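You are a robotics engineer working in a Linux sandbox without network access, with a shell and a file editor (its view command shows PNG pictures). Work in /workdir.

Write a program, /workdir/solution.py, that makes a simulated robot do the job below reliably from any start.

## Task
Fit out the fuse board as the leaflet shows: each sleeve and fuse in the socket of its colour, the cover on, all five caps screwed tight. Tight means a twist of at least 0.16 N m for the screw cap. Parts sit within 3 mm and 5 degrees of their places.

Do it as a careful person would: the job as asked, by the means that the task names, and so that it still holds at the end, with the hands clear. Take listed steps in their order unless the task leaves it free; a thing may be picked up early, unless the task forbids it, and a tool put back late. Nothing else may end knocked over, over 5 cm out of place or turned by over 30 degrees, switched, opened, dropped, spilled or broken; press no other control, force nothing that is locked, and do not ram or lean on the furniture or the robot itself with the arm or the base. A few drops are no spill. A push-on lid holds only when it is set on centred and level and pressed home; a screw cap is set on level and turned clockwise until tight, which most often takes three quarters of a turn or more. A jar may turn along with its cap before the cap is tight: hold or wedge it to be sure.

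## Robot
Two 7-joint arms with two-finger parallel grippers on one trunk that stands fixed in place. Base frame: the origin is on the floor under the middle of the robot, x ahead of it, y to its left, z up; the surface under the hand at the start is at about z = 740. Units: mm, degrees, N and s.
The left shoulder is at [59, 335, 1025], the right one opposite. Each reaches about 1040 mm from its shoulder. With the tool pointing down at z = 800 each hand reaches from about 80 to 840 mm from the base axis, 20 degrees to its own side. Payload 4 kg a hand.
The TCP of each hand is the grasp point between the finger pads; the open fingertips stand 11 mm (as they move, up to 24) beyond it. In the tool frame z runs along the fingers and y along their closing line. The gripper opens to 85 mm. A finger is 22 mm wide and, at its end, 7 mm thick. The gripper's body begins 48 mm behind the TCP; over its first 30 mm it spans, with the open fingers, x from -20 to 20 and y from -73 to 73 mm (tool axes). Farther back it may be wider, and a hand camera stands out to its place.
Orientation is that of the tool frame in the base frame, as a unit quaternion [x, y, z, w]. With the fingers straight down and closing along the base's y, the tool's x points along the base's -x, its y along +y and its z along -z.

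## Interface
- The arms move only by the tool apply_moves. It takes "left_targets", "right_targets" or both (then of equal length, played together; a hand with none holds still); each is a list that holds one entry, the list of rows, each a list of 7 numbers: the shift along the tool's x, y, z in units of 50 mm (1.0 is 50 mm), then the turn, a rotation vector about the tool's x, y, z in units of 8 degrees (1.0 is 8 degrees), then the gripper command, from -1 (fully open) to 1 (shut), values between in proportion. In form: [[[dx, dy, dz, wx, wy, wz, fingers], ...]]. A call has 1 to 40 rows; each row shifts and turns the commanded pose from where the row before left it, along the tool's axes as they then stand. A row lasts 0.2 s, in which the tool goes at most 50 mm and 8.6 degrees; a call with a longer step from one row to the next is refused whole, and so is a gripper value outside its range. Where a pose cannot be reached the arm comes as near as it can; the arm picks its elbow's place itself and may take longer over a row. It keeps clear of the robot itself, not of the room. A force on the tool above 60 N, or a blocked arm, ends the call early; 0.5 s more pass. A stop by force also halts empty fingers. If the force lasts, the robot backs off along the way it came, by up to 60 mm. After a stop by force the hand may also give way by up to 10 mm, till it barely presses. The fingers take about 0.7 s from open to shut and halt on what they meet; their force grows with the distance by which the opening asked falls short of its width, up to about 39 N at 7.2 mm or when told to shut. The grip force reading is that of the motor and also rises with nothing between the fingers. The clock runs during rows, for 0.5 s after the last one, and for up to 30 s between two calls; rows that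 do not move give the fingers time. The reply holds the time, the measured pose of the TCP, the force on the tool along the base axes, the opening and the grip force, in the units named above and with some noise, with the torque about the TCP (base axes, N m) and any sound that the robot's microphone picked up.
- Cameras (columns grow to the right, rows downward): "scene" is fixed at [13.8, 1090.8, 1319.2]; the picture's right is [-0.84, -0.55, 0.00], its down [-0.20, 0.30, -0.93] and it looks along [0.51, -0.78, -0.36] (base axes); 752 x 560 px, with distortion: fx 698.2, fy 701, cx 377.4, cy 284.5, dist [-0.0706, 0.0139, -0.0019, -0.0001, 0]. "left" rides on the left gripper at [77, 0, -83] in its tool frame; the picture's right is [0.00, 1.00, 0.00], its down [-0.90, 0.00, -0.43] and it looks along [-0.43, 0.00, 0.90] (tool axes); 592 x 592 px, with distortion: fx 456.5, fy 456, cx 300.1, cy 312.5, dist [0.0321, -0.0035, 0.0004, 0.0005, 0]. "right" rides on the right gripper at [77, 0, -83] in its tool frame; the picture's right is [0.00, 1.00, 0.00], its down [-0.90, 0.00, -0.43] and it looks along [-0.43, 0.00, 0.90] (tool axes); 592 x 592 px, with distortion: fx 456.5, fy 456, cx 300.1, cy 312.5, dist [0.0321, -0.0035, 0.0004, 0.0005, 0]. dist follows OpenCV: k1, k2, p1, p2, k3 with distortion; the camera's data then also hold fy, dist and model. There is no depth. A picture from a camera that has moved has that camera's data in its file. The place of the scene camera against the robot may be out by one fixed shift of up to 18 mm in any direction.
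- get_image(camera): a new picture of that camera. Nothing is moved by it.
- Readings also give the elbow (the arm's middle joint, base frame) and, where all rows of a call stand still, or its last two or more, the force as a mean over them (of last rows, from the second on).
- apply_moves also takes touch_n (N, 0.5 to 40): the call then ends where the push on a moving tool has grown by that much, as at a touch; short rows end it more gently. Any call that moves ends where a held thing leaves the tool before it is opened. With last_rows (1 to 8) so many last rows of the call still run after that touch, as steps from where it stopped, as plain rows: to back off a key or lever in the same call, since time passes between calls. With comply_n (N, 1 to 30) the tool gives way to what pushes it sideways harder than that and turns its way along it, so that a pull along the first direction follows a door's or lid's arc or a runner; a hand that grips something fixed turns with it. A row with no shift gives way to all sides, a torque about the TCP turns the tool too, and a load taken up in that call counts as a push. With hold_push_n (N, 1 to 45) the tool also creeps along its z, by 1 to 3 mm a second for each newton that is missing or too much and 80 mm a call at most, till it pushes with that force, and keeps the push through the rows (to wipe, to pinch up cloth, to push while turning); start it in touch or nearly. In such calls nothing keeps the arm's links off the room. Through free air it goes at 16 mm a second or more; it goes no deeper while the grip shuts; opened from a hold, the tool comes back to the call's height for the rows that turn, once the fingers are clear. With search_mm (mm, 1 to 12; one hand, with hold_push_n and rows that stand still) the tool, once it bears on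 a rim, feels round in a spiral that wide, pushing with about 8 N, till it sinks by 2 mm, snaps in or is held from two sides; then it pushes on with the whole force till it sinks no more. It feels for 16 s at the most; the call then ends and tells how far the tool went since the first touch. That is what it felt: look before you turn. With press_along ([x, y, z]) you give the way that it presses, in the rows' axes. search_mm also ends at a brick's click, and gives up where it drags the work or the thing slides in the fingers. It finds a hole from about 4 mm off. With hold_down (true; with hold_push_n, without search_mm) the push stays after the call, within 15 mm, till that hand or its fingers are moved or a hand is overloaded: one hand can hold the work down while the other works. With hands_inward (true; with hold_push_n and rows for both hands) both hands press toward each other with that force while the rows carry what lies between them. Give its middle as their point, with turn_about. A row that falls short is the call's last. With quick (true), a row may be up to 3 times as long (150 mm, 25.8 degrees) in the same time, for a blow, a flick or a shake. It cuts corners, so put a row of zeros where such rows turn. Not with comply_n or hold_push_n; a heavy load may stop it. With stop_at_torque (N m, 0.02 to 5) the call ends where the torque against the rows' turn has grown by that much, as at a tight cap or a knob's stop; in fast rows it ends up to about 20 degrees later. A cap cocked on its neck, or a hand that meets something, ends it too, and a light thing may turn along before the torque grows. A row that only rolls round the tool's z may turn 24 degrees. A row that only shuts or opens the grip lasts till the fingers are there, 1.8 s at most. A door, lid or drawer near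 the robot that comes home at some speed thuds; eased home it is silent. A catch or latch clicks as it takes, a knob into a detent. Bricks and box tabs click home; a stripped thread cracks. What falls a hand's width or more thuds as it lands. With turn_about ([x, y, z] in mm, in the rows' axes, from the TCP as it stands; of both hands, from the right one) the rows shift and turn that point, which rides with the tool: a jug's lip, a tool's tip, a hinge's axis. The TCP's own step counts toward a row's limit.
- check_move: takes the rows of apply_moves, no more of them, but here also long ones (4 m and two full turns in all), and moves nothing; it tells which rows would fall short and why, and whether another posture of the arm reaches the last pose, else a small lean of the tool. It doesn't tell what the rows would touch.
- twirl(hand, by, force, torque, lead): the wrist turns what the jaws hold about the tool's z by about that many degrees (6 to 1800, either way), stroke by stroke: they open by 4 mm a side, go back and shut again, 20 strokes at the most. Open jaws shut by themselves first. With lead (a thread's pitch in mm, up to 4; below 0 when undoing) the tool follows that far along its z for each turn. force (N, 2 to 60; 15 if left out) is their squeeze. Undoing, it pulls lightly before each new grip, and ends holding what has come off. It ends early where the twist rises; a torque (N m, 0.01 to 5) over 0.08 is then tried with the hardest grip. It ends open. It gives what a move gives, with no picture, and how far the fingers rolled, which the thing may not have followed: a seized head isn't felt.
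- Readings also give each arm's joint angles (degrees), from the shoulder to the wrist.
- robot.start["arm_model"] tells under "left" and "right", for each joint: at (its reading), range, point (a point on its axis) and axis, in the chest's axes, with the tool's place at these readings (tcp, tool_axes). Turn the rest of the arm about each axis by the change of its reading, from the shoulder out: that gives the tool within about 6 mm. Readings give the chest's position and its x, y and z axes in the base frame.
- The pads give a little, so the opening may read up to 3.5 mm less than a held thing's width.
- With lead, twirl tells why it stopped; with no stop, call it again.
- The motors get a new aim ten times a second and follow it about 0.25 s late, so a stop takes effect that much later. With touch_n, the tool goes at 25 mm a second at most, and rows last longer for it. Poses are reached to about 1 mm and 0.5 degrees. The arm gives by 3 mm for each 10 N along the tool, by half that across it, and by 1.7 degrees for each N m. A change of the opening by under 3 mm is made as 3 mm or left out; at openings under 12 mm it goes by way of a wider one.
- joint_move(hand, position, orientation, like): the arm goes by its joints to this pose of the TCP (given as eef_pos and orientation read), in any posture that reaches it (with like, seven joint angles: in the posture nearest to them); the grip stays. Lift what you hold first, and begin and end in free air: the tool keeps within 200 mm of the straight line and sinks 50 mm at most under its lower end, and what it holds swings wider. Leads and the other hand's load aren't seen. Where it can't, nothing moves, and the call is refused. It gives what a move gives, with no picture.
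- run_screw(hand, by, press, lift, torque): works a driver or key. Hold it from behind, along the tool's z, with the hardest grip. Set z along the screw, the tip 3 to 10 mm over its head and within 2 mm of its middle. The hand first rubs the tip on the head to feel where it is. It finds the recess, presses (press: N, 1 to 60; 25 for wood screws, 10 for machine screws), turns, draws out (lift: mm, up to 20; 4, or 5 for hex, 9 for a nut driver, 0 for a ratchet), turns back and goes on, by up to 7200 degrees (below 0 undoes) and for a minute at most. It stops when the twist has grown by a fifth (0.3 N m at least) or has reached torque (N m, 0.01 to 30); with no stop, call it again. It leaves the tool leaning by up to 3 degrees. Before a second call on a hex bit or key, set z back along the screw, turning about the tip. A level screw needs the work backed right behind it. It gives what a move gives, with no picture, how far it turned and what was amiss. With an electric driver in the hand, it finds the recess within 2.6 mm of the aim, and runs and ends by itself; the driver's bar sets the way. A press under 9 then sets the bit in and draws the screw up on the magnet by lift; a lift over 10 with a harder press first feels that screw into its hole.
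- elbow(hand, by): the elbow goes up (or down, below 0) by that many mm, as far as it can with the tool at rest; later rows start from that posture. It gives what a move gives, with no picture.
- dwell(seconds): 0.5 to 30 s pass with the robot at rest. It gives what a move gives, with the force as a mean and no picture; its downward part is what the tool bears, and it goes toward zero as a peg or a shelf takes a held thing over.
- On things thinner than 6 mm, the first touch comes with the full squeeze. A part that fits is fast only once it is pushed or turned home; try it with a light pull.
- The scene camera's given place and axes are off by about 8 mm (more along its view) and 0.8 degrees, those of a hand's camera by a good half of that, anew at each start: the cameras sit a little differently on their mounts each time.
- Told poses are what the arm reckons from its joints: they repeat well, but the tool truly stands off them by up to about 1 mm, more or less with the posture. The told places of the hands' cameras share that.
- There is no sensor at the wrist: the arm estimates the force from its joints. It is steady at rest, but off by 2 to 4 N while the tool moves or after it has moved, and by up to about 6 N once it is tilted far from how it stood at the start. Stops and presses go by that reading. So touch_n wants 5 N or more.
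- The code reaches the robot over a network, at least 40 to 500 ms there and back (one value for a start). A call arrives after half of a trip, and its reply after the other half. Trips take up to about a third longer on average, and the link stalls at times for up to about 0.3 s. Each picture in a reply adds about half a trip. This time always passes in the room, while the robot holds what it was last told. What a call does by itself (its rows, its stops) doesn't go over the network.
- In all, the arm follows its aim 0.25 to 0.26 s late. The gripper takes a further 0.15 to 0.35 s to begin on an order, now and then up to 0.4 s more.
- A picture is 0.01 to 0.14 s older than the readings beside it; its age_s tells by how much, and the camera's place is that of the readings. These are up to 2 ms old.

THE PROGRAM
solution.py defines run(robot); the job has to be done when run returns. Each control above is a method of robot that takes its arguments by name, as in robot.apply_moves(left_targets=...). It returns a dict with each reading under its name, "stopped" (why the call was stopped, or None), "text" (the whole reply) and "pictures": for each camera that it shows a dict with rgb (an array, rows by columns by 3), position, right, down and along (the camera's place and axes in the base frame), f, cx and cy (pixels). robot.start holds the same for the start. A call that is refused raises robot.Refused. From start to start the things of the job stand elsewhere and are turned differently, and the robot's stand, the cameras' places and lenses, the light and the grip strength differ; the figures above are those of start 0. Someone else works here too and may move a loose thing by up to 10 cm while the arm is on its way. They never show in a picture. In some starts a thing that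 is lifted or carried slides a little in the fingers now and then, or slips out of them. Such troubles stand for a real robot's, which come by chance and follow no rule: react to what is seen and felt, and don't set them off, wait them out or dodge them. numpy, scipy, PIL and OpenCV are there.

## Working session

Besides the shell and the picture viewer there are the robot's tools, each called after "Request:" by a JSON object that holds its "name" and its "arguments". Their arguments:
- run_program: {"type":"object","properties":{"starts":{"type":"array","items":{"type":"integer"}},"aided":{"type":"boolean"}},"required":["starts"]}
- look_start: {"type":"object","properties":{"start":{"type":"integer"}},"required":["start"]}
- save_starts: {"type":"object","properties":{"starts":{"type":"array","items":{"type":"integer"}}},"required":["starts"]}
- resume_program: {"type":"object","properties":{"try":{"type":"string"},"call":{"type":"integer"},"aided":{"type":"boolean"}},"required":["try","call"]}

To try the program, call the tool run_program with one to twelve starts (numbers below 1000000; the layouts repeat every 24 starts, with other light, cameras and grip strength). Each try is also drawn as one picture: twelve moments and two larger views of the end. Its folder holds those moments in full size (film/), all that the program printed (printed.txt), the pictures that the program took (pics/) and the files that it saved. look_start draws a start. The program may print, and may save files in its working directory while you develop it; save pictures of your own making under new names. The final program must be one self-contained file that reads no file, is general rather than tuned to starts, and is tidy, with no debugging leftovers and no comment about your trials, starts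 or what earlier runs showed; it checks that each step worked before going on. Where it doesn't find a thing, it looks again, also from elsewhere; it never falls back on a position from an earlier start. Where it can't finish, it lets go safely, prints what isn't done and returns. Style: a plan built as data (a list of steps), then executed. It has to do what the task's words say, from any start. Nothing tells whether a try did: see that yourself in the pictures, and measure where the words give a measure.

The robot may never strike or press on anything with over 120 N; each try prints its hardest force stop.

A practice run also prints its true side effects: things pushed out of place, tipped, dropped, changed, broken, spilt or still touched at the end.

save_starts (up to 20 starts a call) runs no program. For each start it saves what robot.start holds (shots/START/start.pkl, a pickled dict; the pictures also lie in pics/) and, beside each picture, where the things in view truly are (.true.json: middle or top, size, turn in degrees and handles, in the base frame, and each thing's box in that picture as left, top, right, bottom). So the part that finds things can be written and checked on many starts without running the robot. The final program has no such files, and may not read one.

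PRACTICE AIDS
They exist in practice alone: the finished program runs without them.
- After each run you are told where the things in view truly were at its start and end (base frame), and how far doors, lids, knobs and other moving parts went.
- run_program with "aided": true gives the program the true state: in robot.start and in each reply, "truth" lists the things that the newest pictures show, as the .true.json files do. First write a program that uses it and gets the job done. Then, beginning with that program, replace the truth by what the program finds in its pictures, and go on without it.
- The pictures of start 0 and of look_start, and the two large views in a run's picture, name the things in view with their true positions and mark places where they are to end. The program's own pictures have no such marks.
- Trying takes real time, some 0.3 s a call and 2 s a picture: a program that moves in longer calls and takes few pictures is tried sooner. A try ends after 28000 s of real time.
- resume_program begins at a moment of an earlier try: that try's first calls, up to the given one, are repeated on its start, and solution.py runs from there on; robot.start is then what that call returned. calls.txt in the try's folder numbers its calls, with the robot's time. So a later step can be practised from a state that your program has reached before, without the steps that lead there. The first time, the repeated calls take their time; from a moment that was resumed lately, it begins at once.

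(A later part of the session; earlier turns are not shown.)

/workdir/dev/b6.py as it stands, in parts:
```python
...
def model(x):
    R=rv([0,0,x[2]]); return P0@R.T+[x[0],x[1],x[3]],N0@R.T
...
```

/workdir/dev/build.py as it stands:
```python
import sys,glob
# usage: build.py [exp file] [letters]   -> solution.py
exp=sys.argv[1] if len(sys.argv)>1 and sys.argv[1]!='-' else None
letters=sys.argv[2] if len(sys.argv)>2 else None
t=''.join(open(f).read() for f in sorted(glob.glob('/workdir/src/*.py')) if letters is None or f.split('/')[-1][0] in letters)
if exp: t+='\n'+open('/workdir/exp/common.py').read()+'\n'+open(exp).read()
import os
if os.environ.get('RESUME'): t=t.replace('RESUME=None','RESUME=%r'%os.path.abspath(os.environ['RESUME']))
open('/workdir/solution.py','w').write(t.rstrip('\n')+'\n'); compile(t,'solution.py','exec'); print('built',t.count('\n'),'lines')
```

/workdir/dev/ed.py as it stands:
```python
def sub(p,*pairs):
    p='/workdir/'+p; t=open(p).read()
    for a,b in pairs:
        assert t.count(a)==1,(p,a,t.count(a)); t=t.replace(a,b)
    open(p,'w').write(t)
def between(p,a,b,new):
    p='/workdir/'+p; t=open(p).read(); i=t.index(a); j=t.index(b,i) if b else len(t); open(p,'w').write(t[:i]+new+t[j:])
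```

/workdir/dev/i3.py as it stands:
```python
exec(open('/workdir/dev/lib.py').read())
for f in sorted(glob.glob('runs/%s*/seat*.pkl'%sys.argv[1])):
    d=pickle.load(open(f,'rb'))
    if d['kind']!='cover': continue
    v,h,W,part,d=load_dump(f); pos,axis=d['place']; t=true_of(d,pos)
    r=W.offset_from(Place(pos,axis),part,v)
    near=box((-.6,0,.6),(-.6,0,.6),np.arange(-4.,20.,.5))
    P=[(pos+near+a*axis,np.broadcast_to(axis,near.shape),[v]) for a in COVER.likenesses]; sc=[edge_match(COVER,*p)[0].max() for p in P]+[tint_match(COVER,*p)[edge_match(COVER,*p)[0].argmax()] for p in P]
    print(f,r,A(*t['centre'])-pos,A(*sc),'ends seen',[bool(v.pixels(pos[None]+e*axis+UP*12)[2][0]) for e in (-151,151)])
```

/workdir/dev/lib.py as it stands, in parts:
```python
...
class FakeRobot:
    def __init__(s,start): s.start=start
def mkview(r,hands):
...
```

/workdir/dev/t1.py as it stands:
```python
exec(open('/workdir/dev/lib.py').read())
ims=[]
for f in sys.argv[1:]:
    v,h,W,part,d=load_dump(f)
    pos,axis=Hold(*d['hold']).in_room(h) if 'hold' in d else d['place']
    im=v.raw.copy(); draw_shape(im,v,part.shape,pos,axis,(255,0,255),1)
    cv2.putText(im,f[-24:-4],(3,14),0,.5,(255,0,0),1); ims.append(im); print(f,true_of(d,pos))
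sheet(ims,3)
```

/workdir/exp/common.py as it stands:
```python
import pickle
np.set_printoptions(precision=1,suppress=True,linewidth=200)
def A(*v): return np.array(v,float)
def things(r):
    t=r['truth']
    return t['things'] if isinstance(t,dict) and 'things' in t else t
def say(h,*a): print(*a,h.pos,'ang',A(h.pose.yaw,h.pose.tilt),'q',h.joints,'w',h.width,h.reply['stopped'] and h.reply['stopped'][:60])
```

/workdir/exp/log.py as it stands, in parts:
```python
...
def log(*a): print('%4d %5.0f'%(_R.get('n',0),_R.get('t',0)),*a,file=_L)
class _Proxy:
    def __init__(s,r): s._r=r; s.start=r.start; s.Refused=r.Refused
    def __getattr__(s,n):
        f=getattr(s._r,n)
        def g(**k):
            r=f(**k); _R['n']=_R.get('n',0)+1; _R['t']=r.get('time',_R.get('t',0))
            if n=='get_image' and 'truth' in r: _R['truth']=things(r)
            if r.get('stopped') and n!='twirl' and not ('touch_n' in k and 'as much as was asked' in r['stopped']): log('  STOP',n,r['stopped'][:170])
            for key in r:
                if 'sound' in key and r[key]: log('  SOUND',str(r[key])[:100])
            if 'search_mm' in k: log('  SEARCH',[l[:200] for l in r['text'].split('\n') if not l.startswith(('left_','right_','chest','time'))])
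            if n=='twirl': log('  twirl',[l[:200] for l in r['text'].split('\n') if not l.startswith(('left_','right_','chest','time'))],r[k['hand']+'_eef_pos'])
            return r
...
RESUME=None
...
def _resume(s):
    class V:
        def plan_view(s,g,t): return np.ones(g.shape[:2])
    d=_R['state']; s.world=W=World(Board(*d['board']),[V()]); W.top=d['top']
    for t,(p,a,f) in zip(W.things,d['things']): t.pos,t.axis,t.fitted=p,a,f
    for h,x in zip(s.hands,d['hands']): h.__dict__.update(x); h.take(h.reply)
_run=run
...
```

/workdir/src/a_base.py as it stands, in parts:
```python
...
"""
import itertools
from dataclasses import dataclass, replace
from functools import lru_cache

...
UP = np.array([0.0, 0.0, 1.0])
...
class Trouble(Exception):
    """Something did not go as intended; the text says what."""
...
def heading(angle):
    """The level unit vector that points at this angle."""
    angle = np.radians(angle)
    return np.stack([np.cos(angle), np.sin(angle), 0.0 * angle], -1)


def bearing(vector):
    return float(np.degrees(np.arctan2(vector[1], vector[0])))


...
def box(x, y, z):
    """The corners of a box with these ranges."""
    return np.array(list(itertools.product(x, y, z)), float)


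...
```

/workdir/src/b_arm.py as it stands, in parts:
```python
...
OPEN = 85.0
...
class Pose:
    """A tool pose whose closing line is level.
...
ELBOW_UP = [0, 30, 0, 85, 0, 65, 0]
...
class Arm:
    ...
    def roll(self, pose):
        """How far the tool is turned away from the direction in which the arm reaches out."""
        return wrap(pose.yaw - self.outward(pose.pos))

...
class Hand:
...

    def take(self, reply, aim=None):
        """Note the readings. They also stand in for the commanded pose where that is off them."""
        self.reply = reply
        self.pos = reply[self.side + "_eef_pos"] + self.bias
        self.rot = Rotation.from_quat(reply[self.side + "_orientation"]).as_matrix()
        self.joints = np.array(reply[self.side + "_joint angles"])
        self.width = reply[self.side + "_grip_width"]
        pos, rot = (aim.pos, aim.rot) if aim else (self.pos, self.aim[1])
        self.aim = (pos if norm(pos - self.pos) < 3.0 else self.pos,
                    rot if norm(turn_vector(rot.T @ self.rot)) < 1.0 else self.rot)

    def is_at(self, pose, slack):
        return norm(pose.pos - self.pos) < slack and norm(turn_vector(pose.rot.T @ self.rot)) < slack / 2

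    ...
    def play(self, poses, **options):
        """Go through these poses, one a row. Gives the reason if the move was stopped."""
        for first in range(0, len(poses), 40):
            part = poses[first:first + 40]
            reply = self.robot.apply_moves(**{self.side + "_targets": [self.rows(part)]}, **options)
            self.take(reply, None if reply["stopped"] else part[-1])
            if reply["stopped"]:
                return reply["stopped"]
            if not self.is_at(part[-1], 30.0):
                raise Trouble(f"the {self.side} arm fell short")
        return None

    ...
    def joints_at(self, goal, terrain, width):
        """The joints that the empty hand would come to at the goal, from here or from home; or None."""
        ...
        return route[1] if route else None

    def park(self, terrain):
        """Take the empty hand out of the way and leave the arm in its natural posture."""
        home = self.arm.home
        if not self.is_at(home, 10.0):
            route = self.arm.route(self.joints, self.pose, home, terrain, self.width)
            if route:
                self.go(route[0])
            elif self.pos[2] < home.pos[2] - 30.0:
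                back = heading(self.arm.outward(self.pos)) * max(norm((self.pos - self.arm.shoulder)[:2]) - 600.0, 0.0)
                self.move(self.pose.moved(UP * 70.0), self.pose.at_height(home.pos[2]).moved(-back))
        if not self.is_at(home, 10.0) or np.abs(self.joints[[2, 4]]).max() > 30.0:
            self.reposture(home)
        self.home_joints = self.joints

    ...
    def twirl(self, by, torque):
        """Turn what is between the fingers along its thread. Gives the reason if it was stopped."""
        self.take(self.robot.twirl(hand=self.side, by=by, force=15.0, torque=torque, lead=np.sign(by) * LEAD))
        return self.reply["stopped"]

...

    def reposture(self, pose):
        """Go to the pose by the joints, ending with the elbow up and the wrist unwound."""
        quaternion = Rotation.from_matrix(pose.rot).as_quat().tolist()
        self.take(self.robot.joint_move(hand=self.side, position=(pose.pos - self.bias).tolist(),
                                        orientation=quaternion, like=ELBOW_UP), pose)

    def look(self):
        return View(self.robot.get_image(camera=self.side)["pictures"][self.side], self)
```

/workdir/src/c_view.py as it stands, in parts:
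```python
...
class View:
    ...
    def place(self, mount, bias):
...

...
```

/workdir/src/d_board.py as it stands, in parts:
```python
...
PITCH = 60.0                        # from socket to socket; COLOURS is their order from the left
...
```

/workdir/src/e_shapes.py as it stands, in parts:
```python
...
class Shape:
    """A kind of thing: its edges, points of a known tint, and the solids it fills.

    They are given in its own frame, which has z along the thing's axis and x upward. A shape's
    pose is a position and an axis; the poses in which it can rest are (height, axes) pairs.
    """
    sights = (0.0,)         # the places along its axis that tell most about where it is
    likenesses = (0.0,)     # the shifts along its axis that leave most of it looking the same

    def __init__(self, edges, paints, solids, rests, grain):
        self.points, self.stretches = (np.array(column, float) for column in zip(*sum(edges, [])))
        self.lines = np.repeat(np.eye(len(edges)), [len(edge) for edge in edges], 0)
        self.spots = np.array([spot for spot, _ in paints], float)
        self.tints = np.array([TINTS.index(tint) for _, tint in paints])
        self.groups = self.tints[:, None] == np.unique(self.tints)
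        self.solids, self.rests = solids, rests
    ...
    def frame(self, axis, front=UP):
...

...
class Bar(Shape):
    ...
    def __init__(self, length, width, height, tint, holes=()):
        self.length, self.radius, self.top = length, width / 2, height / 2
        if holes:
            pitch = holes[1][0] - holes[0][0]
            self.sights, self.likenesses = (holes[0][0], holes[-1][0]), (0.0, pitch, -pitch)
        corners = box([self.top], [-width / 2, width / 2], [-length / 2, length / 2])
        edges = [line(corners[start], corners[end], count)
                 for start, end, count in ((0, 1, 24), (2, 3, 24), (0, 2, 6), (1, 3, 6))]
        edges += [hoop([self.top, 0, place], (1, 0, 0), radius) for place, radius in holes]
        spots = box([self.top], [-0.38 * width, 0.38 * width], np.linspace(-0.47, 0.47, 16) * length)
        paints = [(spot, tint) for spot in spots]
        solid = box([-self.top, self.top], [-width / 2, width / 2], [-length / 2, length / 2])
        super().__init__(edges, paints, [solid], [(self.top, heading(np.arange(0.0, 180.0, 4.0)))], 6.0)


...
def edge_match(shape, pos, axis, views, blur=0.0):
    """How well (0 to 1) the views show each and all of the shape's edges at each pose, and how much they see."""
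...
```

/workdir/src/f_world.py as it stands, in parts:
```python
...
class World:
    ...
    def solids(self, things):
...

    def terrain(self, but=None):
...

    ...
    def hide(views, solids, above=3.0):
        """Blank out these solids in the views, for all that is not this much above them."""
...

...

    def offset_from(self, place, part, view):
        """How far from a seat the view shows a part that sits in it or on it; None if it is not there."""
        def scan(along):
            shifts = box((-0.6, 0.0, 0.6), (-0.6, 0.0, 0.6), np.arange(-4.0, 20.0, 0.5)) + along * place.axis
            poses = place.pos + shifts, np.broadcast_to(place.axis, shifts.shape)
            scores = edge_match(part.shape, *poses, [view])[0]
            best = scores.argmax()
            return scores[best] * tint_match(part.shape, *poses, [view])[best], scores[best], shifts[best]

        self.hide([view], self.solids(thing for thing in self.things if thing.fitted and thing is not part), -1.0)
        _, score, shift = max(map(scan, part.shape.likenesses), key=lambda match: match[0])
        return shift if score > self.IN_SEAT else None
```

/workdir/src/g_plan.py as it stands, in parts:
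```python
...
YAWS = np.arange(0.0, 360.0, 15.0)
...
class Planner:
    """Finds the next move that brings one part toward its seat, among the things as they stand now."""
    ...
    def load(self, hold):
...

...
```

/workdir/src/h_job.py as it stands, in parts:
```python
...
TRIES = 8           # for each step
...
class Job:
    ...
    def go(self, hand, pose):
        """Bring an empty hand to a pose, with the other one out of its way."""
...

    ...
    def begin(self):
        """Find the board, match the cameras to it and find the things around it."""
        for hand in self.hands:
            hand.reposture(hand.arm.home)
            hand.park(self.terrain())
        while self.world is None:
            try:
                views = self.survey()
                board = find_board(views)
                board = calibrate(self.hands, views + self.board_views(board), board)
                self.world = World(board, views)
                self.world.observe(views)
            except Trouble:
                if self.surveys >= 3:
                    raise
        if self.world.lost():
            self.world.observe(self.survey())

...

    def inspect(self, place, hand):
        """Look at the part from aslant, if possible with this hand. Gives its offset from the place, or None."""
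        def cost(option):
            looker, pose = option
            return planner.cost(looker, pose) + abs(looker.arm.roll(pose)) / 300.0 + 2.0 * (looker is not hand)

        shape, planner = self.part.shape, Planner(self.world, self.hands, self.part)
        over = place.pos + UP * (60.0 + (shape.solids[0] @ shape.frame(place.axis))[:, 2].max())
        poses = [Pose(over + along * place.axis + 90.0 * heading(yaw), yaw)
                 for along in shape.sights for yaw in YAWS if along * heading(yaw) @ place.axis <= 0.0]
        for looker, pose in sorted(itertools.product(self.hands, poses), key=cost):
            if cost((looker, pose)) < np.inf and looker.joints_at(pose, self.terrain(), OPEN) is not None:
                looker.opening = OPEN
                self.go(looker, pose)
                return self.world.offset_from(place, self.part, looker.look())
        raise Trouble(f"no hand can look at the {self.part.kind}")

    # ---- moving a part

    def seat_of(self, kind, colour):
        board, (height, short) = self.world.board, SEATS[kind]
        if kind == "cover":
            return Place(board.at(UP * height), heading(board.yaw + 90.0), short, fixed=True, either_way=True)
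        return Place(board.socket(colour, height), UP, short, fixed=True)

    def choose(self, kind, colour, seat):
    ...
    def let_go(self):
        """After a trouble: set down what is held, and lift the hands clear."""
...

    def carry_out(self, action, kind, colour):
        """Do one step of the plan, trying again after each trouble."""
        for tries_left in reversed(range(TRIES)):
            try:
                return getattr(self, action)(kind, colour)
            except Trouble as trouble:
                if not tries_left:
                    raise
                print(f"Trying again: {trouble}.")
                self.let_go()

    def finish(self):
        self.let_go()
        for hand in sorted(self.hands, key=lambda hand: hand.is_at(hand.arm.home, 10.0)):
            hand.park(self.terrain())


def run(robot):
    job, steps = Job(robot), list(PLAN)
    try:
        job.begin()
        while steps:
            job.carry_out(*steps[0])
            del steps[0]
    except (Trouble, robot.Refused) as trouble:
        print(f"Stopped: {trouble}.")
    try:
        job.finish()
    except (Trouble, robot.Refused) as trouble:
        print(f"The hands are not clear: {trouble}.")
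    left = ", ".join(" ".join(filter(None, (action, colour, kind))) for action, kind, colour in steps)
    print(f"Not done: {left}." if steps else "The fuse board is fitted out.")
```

View /workdir/view/m.jpg

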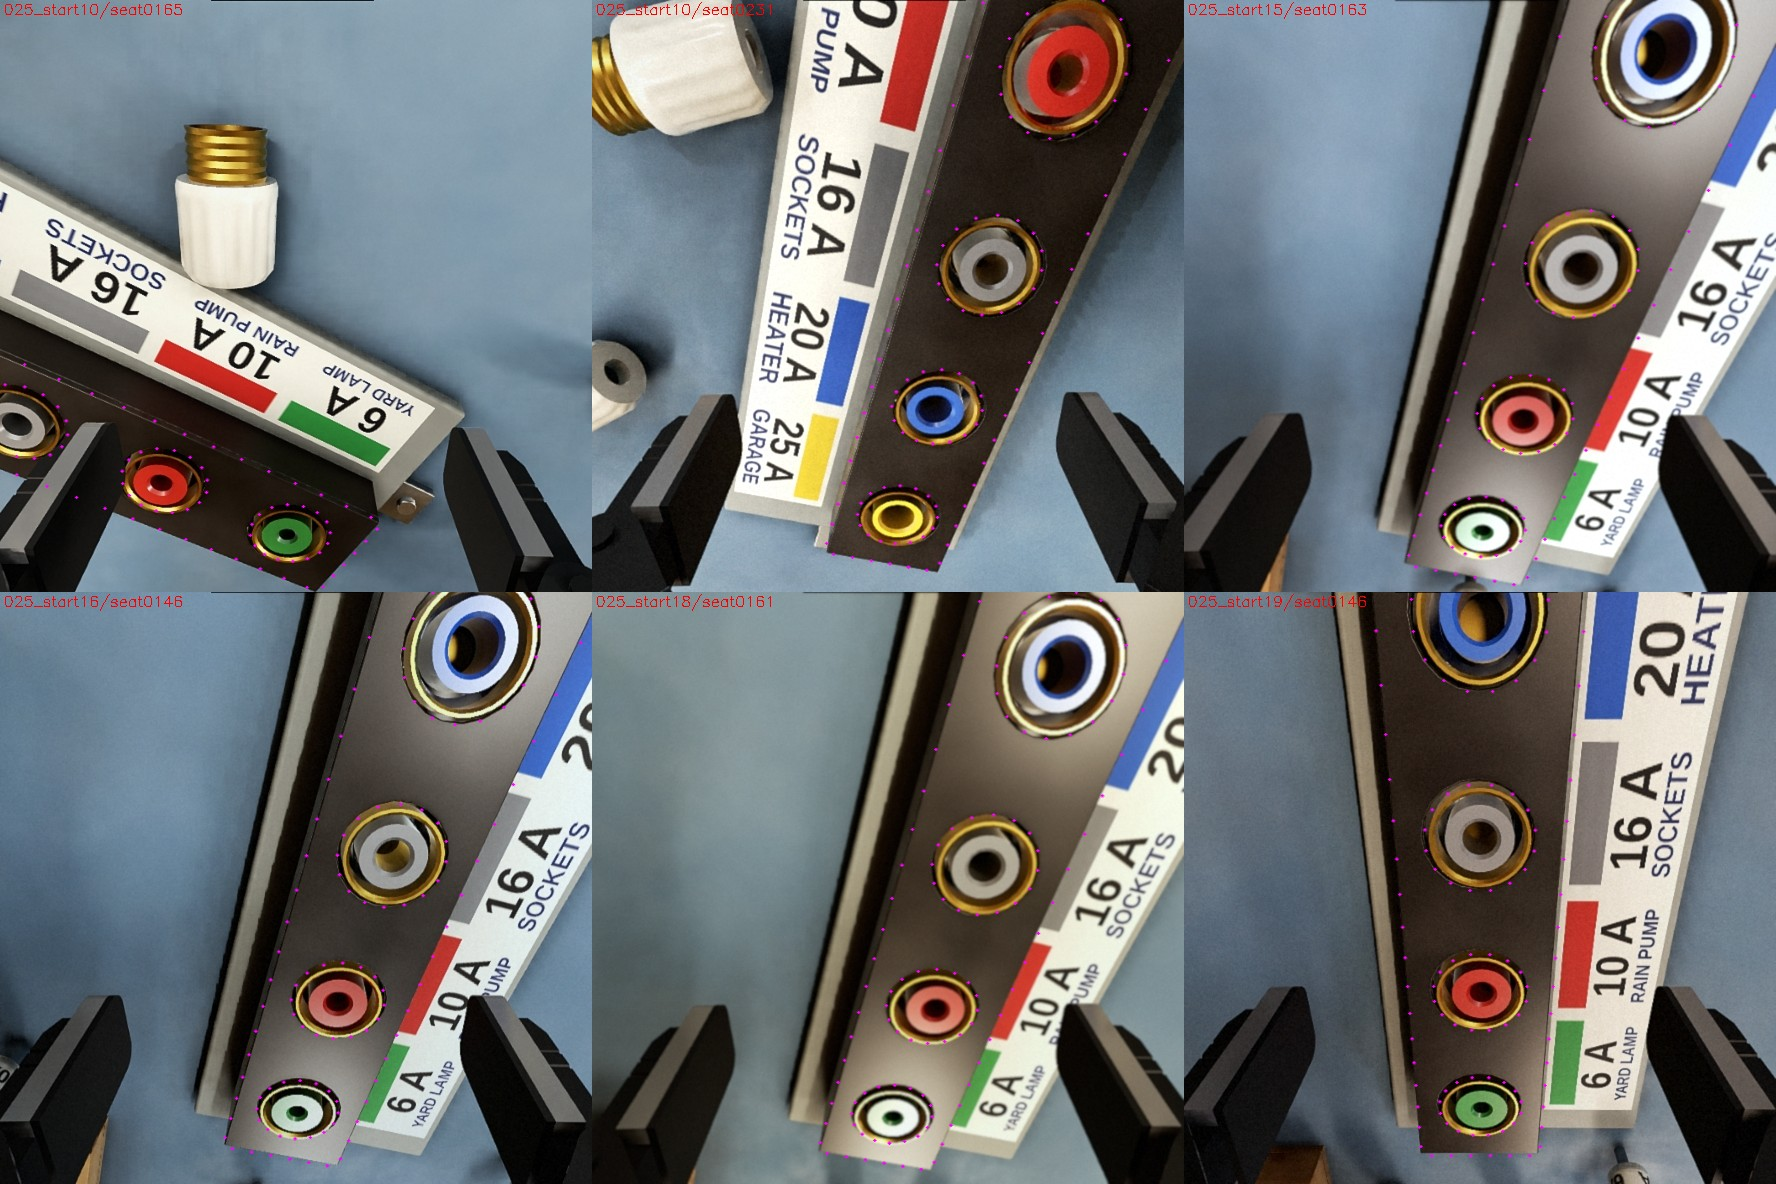

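```bash
cd /workdir; export OMP_NUM_THREADS=1 OPENBLAS_NUM_THREADS=1; cat > /tmp/e.py <<'E'
exec(open('/workdir/dev/ed.py').read())
between('src/f_world.py','    def offset_from(','\n\n\n','''    def offset_from(self, place, part, view):
        """How far from a seat the view shows a part that sits in it or on it; None if it is not there."""
        self.hide([view], self.solids(thing for thing in self.things if thing.fitted and thing is not part), -1.0)
        near = box((-0.6, 0.0, 0.6), (-0.6, 0.0, 0.6), np.arange(-4.0, 20.0, 0.5))
        shifts = np.vstack([near + along * place.axis for along in part.shape.likenesses])
        scores = edge_match(part.shape, place.pos + shifts, np.broadcast_to(place.axis, shifts.shape), [view])[0]
        return shifts[scores.argmax()] if scores.max() > self.IN_SEAT else None''')
sub('src/e_shapes.py',
('''    sights = (0.0,)         # the places along its axis that tell most about where it is
    likenesses''','''    likenesses'''),
('''        if holes:
            pitch = holes[1][0] - holes[0][0]
            self.sights, self.likenesses = (holes[0][0], holes[-1][0]), (0.0, pitch, -pitch)
''','''        if holes:
            self.likenesses = (0.0, PITCH, -PITCH)
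'''))
between('src/h_job.py','    def inspect(self, place, hand):','    # ---- moving a part','''    def inspect(self, place, hand):
        """Look at the part from aslant, if possible with this hand. Gives its offset from the place, or None.

        A part that lies level is looked at along its length and past an end, since its middle tells too little.
        """
        def cost(option):
            looker, pose = option
            return planner.cost(looker, pose) + abs(looker.arm.roll(pose)) / 300.0 + 2.0 * (looker is not hand)

        shape, planner = self.part.shape, Planner(self.world, self.hands, self.part)
        over = place.pos + UP * (60.0 + (shape.solids[0] @ shape.frame(place.axis))[:, 2].max())
        if place.axis[2] > 0.5:
            sights = [(over, yaw) for yaw in YAWS]
        else:
            sights = [(over + (shape.reach + 40.0) * out, bearing(-out) + aside)
                      for out in (place.axis, -place.axis) for aside in (-20.0, 0.0, 20.0)]
        poses = [Pose(sight + 90.0 * heading(yaw), yaw) for sight, yaw in sights]
        for looker, pose in sorted(itertools.product(self.hands, poses), key=cost):
            if cost((looker, pose)) < np.inf and looker.joints_at(pose, self.terrain(), OPEN) is not None:
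                looker.opening = OPEN
                self.go(looker, pose)
                return self.world.offset_from(place, self.part, looker.look())
        raise Trouble(f"no hand can look at the {self.part.kind}")

''')
between('src/h_job.py','    def carry_out(','    def finish','''    def carry_out(self, action, kind, colour):
        """Do one step of the plan, trying again after each trouble."""
        for tried in range(1, TRIES + 1):
            try:
                if tried > 1:
                    self.let_go()
                return getattr(self, action)(kind, colour)
            except Trouble as trouble:
                if tried == TRIES:
                    raise
                print(f"Trying again: {trouble}.")

''')
t=open('/workdir/src/h_job.py').read().replace('except (Trouble, robot.Refused) as','except Trouble as'); open('/workdir/src/h_job.py','w').write(t)
sub('src/b_arm.py',
('''    def take(self, reply, aim=None):''','''    def order(self, control, **arguments):
        try:
            return getattr(self.robot, control)(**arguments)
        except self.robot.Refused as refusal:
            raise Trouble(f"{control} was refused: {refusal}") from None

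    def take(self, reply, aim=None):'''),
('''self.robot.apply_moves(**{self''','''self.order("apply_moves", **{self'''),
('''self.robot.twirl(hand=self.side''','''self.order("twirl", hand=self.side'''),
('''self.robot.get_image(camera=self.side)''','''self.order("get_image", camera=self.side)'''),
('''            self.reposture(home)
        self.home_joints''','''            self.reposture()
        self.home_joints'''))
between('src/b_arm.py','    def reposture(','    def look(','''    def reposture(self):
        """Go home by the joints, ending with the elbow up and the wrist unwound if there is a way to that."""
        home = self.arm.home
        pose = {"position": (home.pos - self.bias).tolist(),
                "orientation": Rotation.from_matrix(home.rot).as_quat().tolist()}
        for _ in range(3):
            with suppress(Trouble):
                self.take(self.order("joint_move", hand=self.side, like=ELBOW_UP, **pose), home)
                break
        if not self.is_at(home, 10.0):
            raise Trouble(f"the {self.side} arm has no way home")

''')
sub('src/a_base.py',('import itertools\n','import itertools\nfrom contextlib import suppress\n'))
sub('src/h_job.py',('hand.reposture(hand.arm.home)','hand.reposture()'))
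sub('exp/log.py',("            r=f(**k); _R['n']","""            try: r=f(**k)
            except s.Refused as e: log('  STOP refused',n,str(e)[:150],_R.get('q')); raise
            _R['q']={x:r.get(x+'_joint angles') for x in ('left','right')} if 'left_joint angles' in r else _R.get('q')
            _R['n']"""),
("    for h,x in zip(s.hands,d['hands'])","    if 'part' in d: s.part=W.things[d['part']]\n    for h,x in zip(s.hands,d['hands'])"))
E
python /tmp/e.py; ls runs/024_start10/state01*; sed -n 170,180p runs/024_start10/calls.txt; python - <<'E'
import pickle
d=pickle.load(open('/workdir/runs/024_start10/state0176.pkl','rb'))
d['things'][2]=(None,None,False); d['part']=2; d['step']=('seat','cover',None)
import os; os.makedirs('/workdir/data/res',exist_ok=True); pickle.dump(d,open('/workdir/data/res/state0176.pkl','wb'))
E
RESUME=data/res/state0176.pkl python dev/build.py exp/log.py; grep -n "reposture" src/*.py exp/*.py | head
```

```text
runs/024_start10/state0113.pkl
runs/024_start10/state0116.pkl
runs/024_start10/state0129.pkl
runs/024_start10/state0132.pkl
runs/024_start10/state0147.pkl
runs/024_start10/state0150.pkl
runs/024_start10/state0176.pkl
runs/024_start10/state0178.pkl
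runs/024_start10/state0193.pkl
runs/024_start10/state0195.pkl
170 366.6 s apply_moves
171 369.6 s apply_moves
172 386.8 s apply_moves
173 388.4 s apply_moves
174 389.8 s apply_moves
175 396.3 s apply_moves
176 396.4 s get_image
177 401.4 s apply_moves
178 401.5 s get_image
179 403.6 s apply_moves
180 406.9 s apply_moves
built 1737 lines
src/b_arm.py:294:            self.reposture()
src/b_arm.py:322:    def reposture(self):
src/h_job.py:67:            hand.reposture()
exp/e1.py:3:    R.reposture(Pose(A(350,-500,1040),0,25)); L.reposture(Pose(A(350,500,1040),0,25))
exp/e2.py:4:    R.reposture(Pose(A(350,-500,1040),0,25)); L.reposture(Pose(A(350,500,1040),0,25))
exp/e6.py:5:    for h in hands: h.reposture(h.arm.home)
exp/e7.py:3:    R.reposture(Pose(A(300,-500,1040),0,25))
exp/e7.py:8:    h.reposture(Pose(A(300,500,1040),0,25)); J('park')
exp/e7.py:12:    h.reposture(Pose(m+UP*150,az,0)); J('rep')
```

Request:
{"name": "resume_program", "arguments": {"try": "024_start10", "call": 176, "aided": true}}

```text
start 10: the program crashed; ended at 397 s after 0 calls; force stops 0; side effects: none; picture: runs/026_start10/film.png
truly, at the start (base frame, mm): fuse cover middle [764.0, -61.0, 752.0], turned -84.0 degrees; green gauge sleeve middle [472.0, 101.0, 749.0], turned 162.0 degrees; six amp fuse middle [902.0, 403.0, 765.0], turned -120.0 degrees; red gauge sleeve middle [663.0, 234.0, 749.0], turned -40.0 degrees; ten amp fuse middle [623.0, 143.0, 765.0], turned -77.0 degrees; grey gauge sleeve middle [436.0, -12.0, 749.0], turned -73.0 degrees; sixteen amp fuse middle [847.0, 223.0, 765.0], turned 112.0 degrees; blue gauge sleeve middle [410.0, 117.0, 749.0], turned -77.0 degrees; twenty amp fuse middle [662.0, 277.0, 765.0], turned -1.0 degrees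; yellow gauge sleeve middle [605.0, 235.0, 749.0], turned -84.0 degrees; twenty-five amp fuse middle [522.0, 135.0, 765.0], turned -56.0 degrees; screw cap middle [537.0, -48.0, 757.0], turned -17.0 degrees; screw cap middle [501.0, -184.0, 757.0], turned -1.0 degrees; screw cap middle [686.0, -386.0, 757.0], turned 12.0 degrees; screw cap middle [751.0, -445.0, 757.0], turned -132.0 degrees; screw cap middle [525.0, -456.0, 757.0], turned -140.0 degrees
truly, at the end (base frame, mm): fuse cover middle [647.0, -138.0, 765.0], turned -90.0 degrees; green gauge sleeve middle [648.0, 40.0, 766.0], turned 162.0 degrees; six amp fuse middle [902.0, 403.0, 765.0], turned -120.0 degrees; red gauge sleeve middle [649.0, -20.0, 766.0], turned -34.0 degrees; ten amp fuse middle [623.0, 143.0, 765.0], turned -77.0 degrees; grey gauge sleeve middle [647.0, -79.0, 766.0], turned -70.0 degrees; sixteen amp fuse middle [847.0, 223.0, 765.0], turned 112.0 degrees; blue gauge sleeve middle [649.0, -140.0, 766.0], turned -68.0 degrees; twenty amp fuse middle [662.0, 277.0, 765.0], turned -1.0 degrees; yellow gauge sleeve middle [648.0, -199.0, 766.0], turned -82.0 degrees; twenty-five amp fuse middle [522.0, 135.0, 765.0], turned -56.0 degrees; screw cap middle [537.0, -48.0, 757.0], turned -17.0 degrees; screw cap middle [501.0, -184.0, 757.0], turned -1.0 degrees; screw cap middle [686.0, -386.0, 757.0], turned 12.0 degrees; screw cap middle [751.0, -445.0, 757.0], turned -132.0 degrees; screw cap middle [525.0, -456.0, 757.0], turned -140.0 degrees
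Traceback (most recent call last):
  File "solution.py", line 1736, in run
    try: _run(_Proxy(robot))
         ~~~~^^^^^^^^^^^^^^^
  File "solution.py", line 1617, in run
    job, steps = Job(robot), list(PLAN)
                 ~~~^^^^^^^
  File "solution.py", line 1319, in __init__
    self.hands = [Hand(robot, side) for side in ("left", "right")]
                  ~~~~^^^^^^^^^^^^^
  File "solution.py", line 277, in __init__
    self.camera_at = (robot.start["pictures"][side]["position"] - self.pos) @ self.rot
                      ~~~~~~~~~~~~~~~~~~~~~~~^^^^^^
KeyError: 'right'
```

```bash
cd /workdir; cat > /tmp/e.py <<'E'
exec(open('/workdir/dev/ed.py').read())
sub('exp/log.py',("    def __init__(s,r): s._r=r; s.start=r.start; s.Refused=r.Refused\n",
"""    def __init__(s,r):
        s._r=r; s.start=_R['now']=r.start; s.Refused=r.Refused
        if RESUME: s.start=pickle.load(open('/workdir/data/10/start.pkl','rb'))
"""),("h.__dict__.update(x); h.take(h.reply)","h.__dict__.update(x); h.take(_R['now'])"))
E
python /tmp/e.py; RESUME=data/res/state0176.pkl python dev/build.py exp/log.py
```

```text
built 1739 lines
```

Request:
{"name": "resume_program", "arguments": {"try": "024_start10", "call": 176, "aided": true}}

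```text
start 10: the program crashed; ended at 397 s after 0 calls; force stops 0; side effects: none; picture: runs/027_start10/film.png
truly, at the start (base frame, mm): fuse cover middle [764.0, -61.0, 752.0], turned -84.0 degrees; green gauge sleeve middle [472.0, 101.0, 749.0], turned 162.0 degrees; six amp fuse middle [902.0, 403.0, 765.0], turned -120.0 degrees; red gauge sleeve middle [663.0, 234.0, 749.0], turned -40.0 degrees; ten amp fuse middle [623.0, 143.0, 765.0], turned -77.0 degrees; grey gauge sleeve middle [436.0, -12.0, 749.0], turned -73.0 degrees; sixteen amp fuse middle [847.0, 223.0, 765.0], turned 112.0 degrees; blue gauge sleeve middle [410.0, 117.0, 749.0], turned -77.0 degrees; twenty amp fuse middle [662.0, 277.0, 765.0], turned -1.0 degrees; yellow gauge sleeve middle [605.0, 235.0, 749.0], turned -84.0 degrees; twenty-five amp fuse middle [522.0, 135.0, 765.0], turned -56.0 degrees; screw cap middle [537.0, -48.0, 757.0], turned -17.0 degrees; screw cap middle [501.0, -184.0, 757.0], turned -1.0 degrees; screw cap middle [686.0, -386.0, 757.0], turned 12.0 degrees; screw cap middle [751.0, -445.0, 757.0], turned -132.0 degrees; screw cap middle [525.0, -456.0, 757.0], turned -140.0 degrees
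truly, at the end (base frame, mm): fuse cover middle [647.0, -138.0, 765.0], turned -90.0 degrees; green gauge sleeve middle [648.0, 40.0, 766.0], turned 162.0 degrees; six amp fuse middle [902.0, 403.0, 765.0], turned -120.0 degrees; red gauge sleeve middle [649.0, -20.0, 766.0], turned -34.0 degrees; ten amp fuse middle [623.0, 143.0, 765.0], turned -77.0 degrees; grey gauge sleeve middle [647.0, -79.0, 766.0], turned -70.0 degrees; sixteen amp fuse middle [847.0, 223.0, 765.0], turned 112.0 degrees; blue gauge sleeve middle [649.0, -140.0, 766.0], turned -68.0 degrees; twenty amp fuse middle [662.0, 277.0, 765.0], turned -1.0 degrees; yellow gauge sleeve middle [648.0, -199.0, 766.0], turned -82.0 degrees; twenty-five amp fuse middle [522.0, 135.0, 765.0], turned -56.0 degrees; screw cap middle [537.0, -48.0, 757.0], turned -17.0 degrees; screw cap middle [501.0, -184.0, 757.0], turned -1.0 degrees; screw cap middle [686.0, -386.0, 757.0], turned 12.0 degrees; screw cap middle [751.0, -445.0, 757.0], turned -132.0 degrees; screw cap middle [525.0, -456.0, 757.0], turned -140.0 degrees
Traceback (most recent call last):
  File "solution.py", line 1738, in run
    try: _run(_Proxy(robot))
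         ~~~~^^^^^^^^^^^^^^^
  File "solution.py", line 1617, in run
    job, steps = Job(robot), list(PLAN)
                 ~~~^^^^^^^
  File "solution.py", line 1319, in __init__
    self.hands = [Hand(robot, side) for side in ("left", "right")]
                  ~~~~^^^^^^^^^^^^^
  File "solution.py", line 277, in __init__
    self.camera_at = (robot.start["pictures"][side]["position"] - self.pos) @ self.rot
                      ~~~~~~~~~~~^^^^^^^^^^^^
KeyError: 'pictures'
```

```bash
cd /workdir; ls shots | head; ls shots/10 2>/dev/null; cat > /tmp/e.py <<'E'
exec(open('/workdir/dev/ed.py').read())
sub('exp/log.py',("s.start=pickle.load(open('/workdir/data/10/start.pkl','rb'))","s.start=dict(pickle.load(open('/workdir/data/10/start.pkl','rb')),pictures={x:{'position':np.zeros(3)} for x in ('left','right')})"))
sub('dev/lib.py',("def __init__(s,start): s.start=start","def __init__(s,start): s.start=dict({'pictures':{x:{'position':start[x+'_eef_pos']+Rotation.from_quat(start[x+'_orientation']).apply([77,0,-83])} for x in ('left','right')}},**start)"))
E
python /tmp/e.py; RESUME=data/res/state0176.pkl python dev/build.py exp/log.py; python - <<'E'
import pickle
d=pickle.load(open('/workdir/data/10/start.pkl','rb')); print(d.keys())
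E
```

```text
0
1
10
11
12
13
14
15
16
17
pics
start.pkl
built 1739 lines
dict_keys(['stopped', 'text', 'time', 'left_eef_pos', 'left_orientation', 'left_force', 'left_torque', 'left_grip_width', 'left_grip_force', 'left_joint angles', 'left_elbow', 'right_eef_pos', 'right_orientation', 'right_force', 'right_torque', 'right_grip_width', 'right_grip_force', 'right_joint angles', 'right_elbow', 'chest position', 'chest axes', 'arm_model'])
```

Request:
{"name": "resume_program", "arguments": {"try": "024_start10", "call": 176, "aided": true}}

```text
start 10: the program ran to its end; ended at 1442 s after 323 calls; force stops 0; side effects: none; picture: runs/028_start10/film.png
truly, at the start (base frame, mm): fuse cover middle [764.0, -61.0, 752.0], turned -84.0 degrees; green gauge sleeve middle [472.0, 101.0, 749.0], turned 162.0 degrees; six amp fuse middle [902.0, 403.0, 765.0], turned -120.0 degrees; red gauge sleeve middle [663.0, 234.0, 749.0], turned -40.0 degrees; ten amp fuse middle [623.0, 143.0, 765.0], turned -77.0 degrees; grey gauge sleeve middle [436.0, -12.0, 749.0], turned -73.0 degrees; sixteen amp fuse middle [847.0, 223.0, 765.0], turned 112.0 degrees; blue gauge sleeve middle [410.0, 117.0, 749.0], turned -77.0 degrees; twenty amp fuse middle [662.0, 277.0, 765.0], turned -1.0 degrees; yellow gauge sleeve middle [605.0, 235.0, 749.0], turned -84.0 degrees; twenty-five amp fuse middle [522.0, 135.0, 765.0], turned -56.0 degrees; screw cap middle [537.0, -48.0, 757.0], turned -17.0 degrees; screw cap middle [501.0, -184.0, 757.0], turned -1.0 degrees; screw cap middle [686.0, -386.0, 757.0], turned 12.0 degrees; screw cap middle [751.0, -445.0, 757.0], turned -132.0 degrees; screw cap middle [525.0, -456.0, 757.0], turned -140.0 degrees
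truly, at the end (base frame, mm): fuse cover middle [648.0, -79.0, 762.0], turned -90.0 degrees; six amp fuse middle [647.0, 40.0, 786.0], turned -120.0 degrees; ten amp fuse middle [648.0, -20.0, 786.0], turned -77.0 degrees; sixteen amp fuse middle [648.0, -79.0, 786.0], turned 112.0 degrees; blue gauge sleeve middle [648.0, -139.0, 766.0], turned -68.0 degrees; yellow gauge sleeve middle [647.0, -200.0, 766.0], turned -83.0 degrees; twenty-five amp fuse middle [647.0, -200.0, 786.0], turned -56.0 degrees; screw cap middle [648.0, 40.0, 792.0], turned 2.0 degrees; screw cap middle [648.0, -20.0, 792.0], turned 4.0 degrees; screw cap middle [648.0, -80.0, 792.0], turned 1.0 degrees; screw cap middle [648.0, -140.0, 792.0], turned 26.0 degrees; screw cap middle [648.0, -200.0, 792.0], turned 46.0 degrees
The fuse board is fitted out.
```

```bash
cd /workdir; export OMP_NUM_THREADS=1 OPENBLAS_NUM_THREADS=1; head -14 runs/028_start10/log.txt | cut -c1-200; python dev/i3.py 028; python dev/t1.py $(ls runs/028_start10/seat*.pkl | head -2) > /dev/null; python dev/build.py exp/log.py
```

```text
 182   409   height 0.0 MOVED [ -0.5 -59.4   0. ] err [ 1.8 58.2 -2.8] tilt 2
 189   420 take  cover r [ 648.1 -138.5  762.2] yaw 90 tilt 0 open 67 w 54.0 hold [29.6 -0.  16.5] lag [-0.2 -0.4 -0.3] err [ 1.1 -0.5 -2.8] tilt 2
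 191   422   held  d [0. 0. 0.] ang 0.0 same was err [ 0.5  0.2 -3.1] tilt 1
 195   429   lower ok yaw 91 tilt -0 at [ 649.1 -109.4  780.7] off [-0.3  0.6 -2.1]  
 199   434   height 1.0  err [ 0.8 -0.8  0.2] tilt 0
 208   454 take green fuse l [902.2 402.7 765. ] yaw 0 tilt 37 open 34 w 20.9 hold [-6.6  0.  23.2] lag [ 0.2 -0.3 -0.2] err [ 0.2 -0.3  0. ] tilt 0
 210   458   held  d [0. 0. 0.] ang 0.0 same was err [ 1.3 -0.4 -0.1] tilt 0
 214   465   lower ok yaw 0 tilt 37 at [640.   40.2 811.5] off [-0.2 -0.1 -3.2]  
 218   473   height 0.5  err [0.7 0.2 0. ] tilt 0
 225   491 take red fuse l [623.7 143.  765. ] yaw 0 tilt 12 open 34 w 20.9 hold [-2.2 -0.  25. ] lag [ 0.2  0.4 -0. ] err [ 0.7 -0.   0. ] tilt 0
 227   494   held  d [0. 0. 0.] ang 0.0 same was err [ 0.5 -0.   0.4] tilt 0
 231   501   lower ok yaw 0 tilt 12 at [645.6 -19.8 813.9] off [ 0.5  0.2 -3. ]  
 235   511   height 1.0  err [-0.2 -0.8  0. ] tilt 0
 242   528 take grey fuse l [847.9 222.8 765. ] yaw 345 tilt 37 open 34 w 20.9 hold [-6.1  0.  23.1] lag [ 0.4 -0.3  0.2] err [ 0.9 -0.2  0. ] tilt 0
runs/028_start10/seat0182.pkl [ -0.55 -59.4    0.  ] [ -1.81 -58.23   2.8 ] [0.55 0.44 0.67 0.63 0.61 0.64] ends seen [True, False]
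runs/028_start10/seat0199.pkl [-0.6  0.6  1. ] [-0.81  0.77 -0.2 ] [0.67 0.46 0.4  0.68 0.69 0.5 ] ends seen [True, False]
built 1739 lines
```

View /workdir/view/m.jpg

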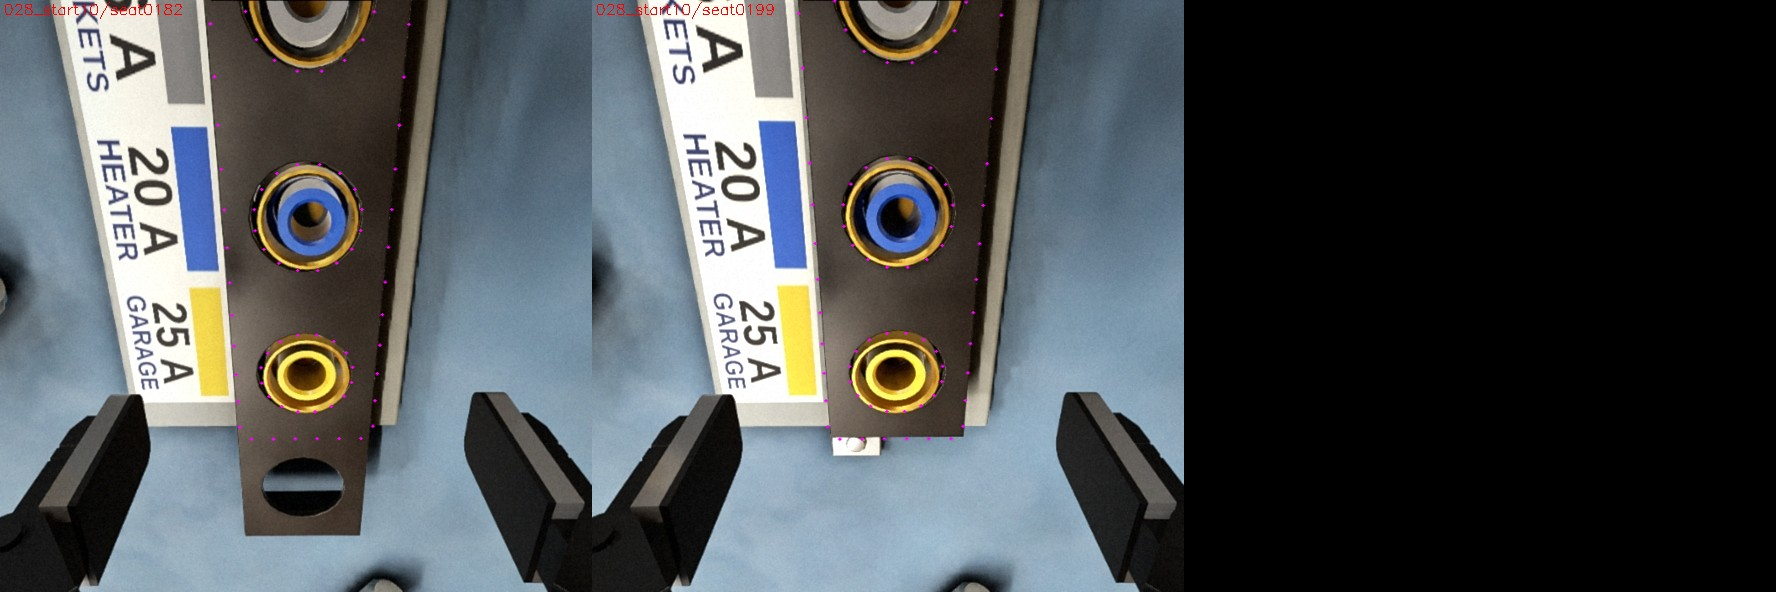

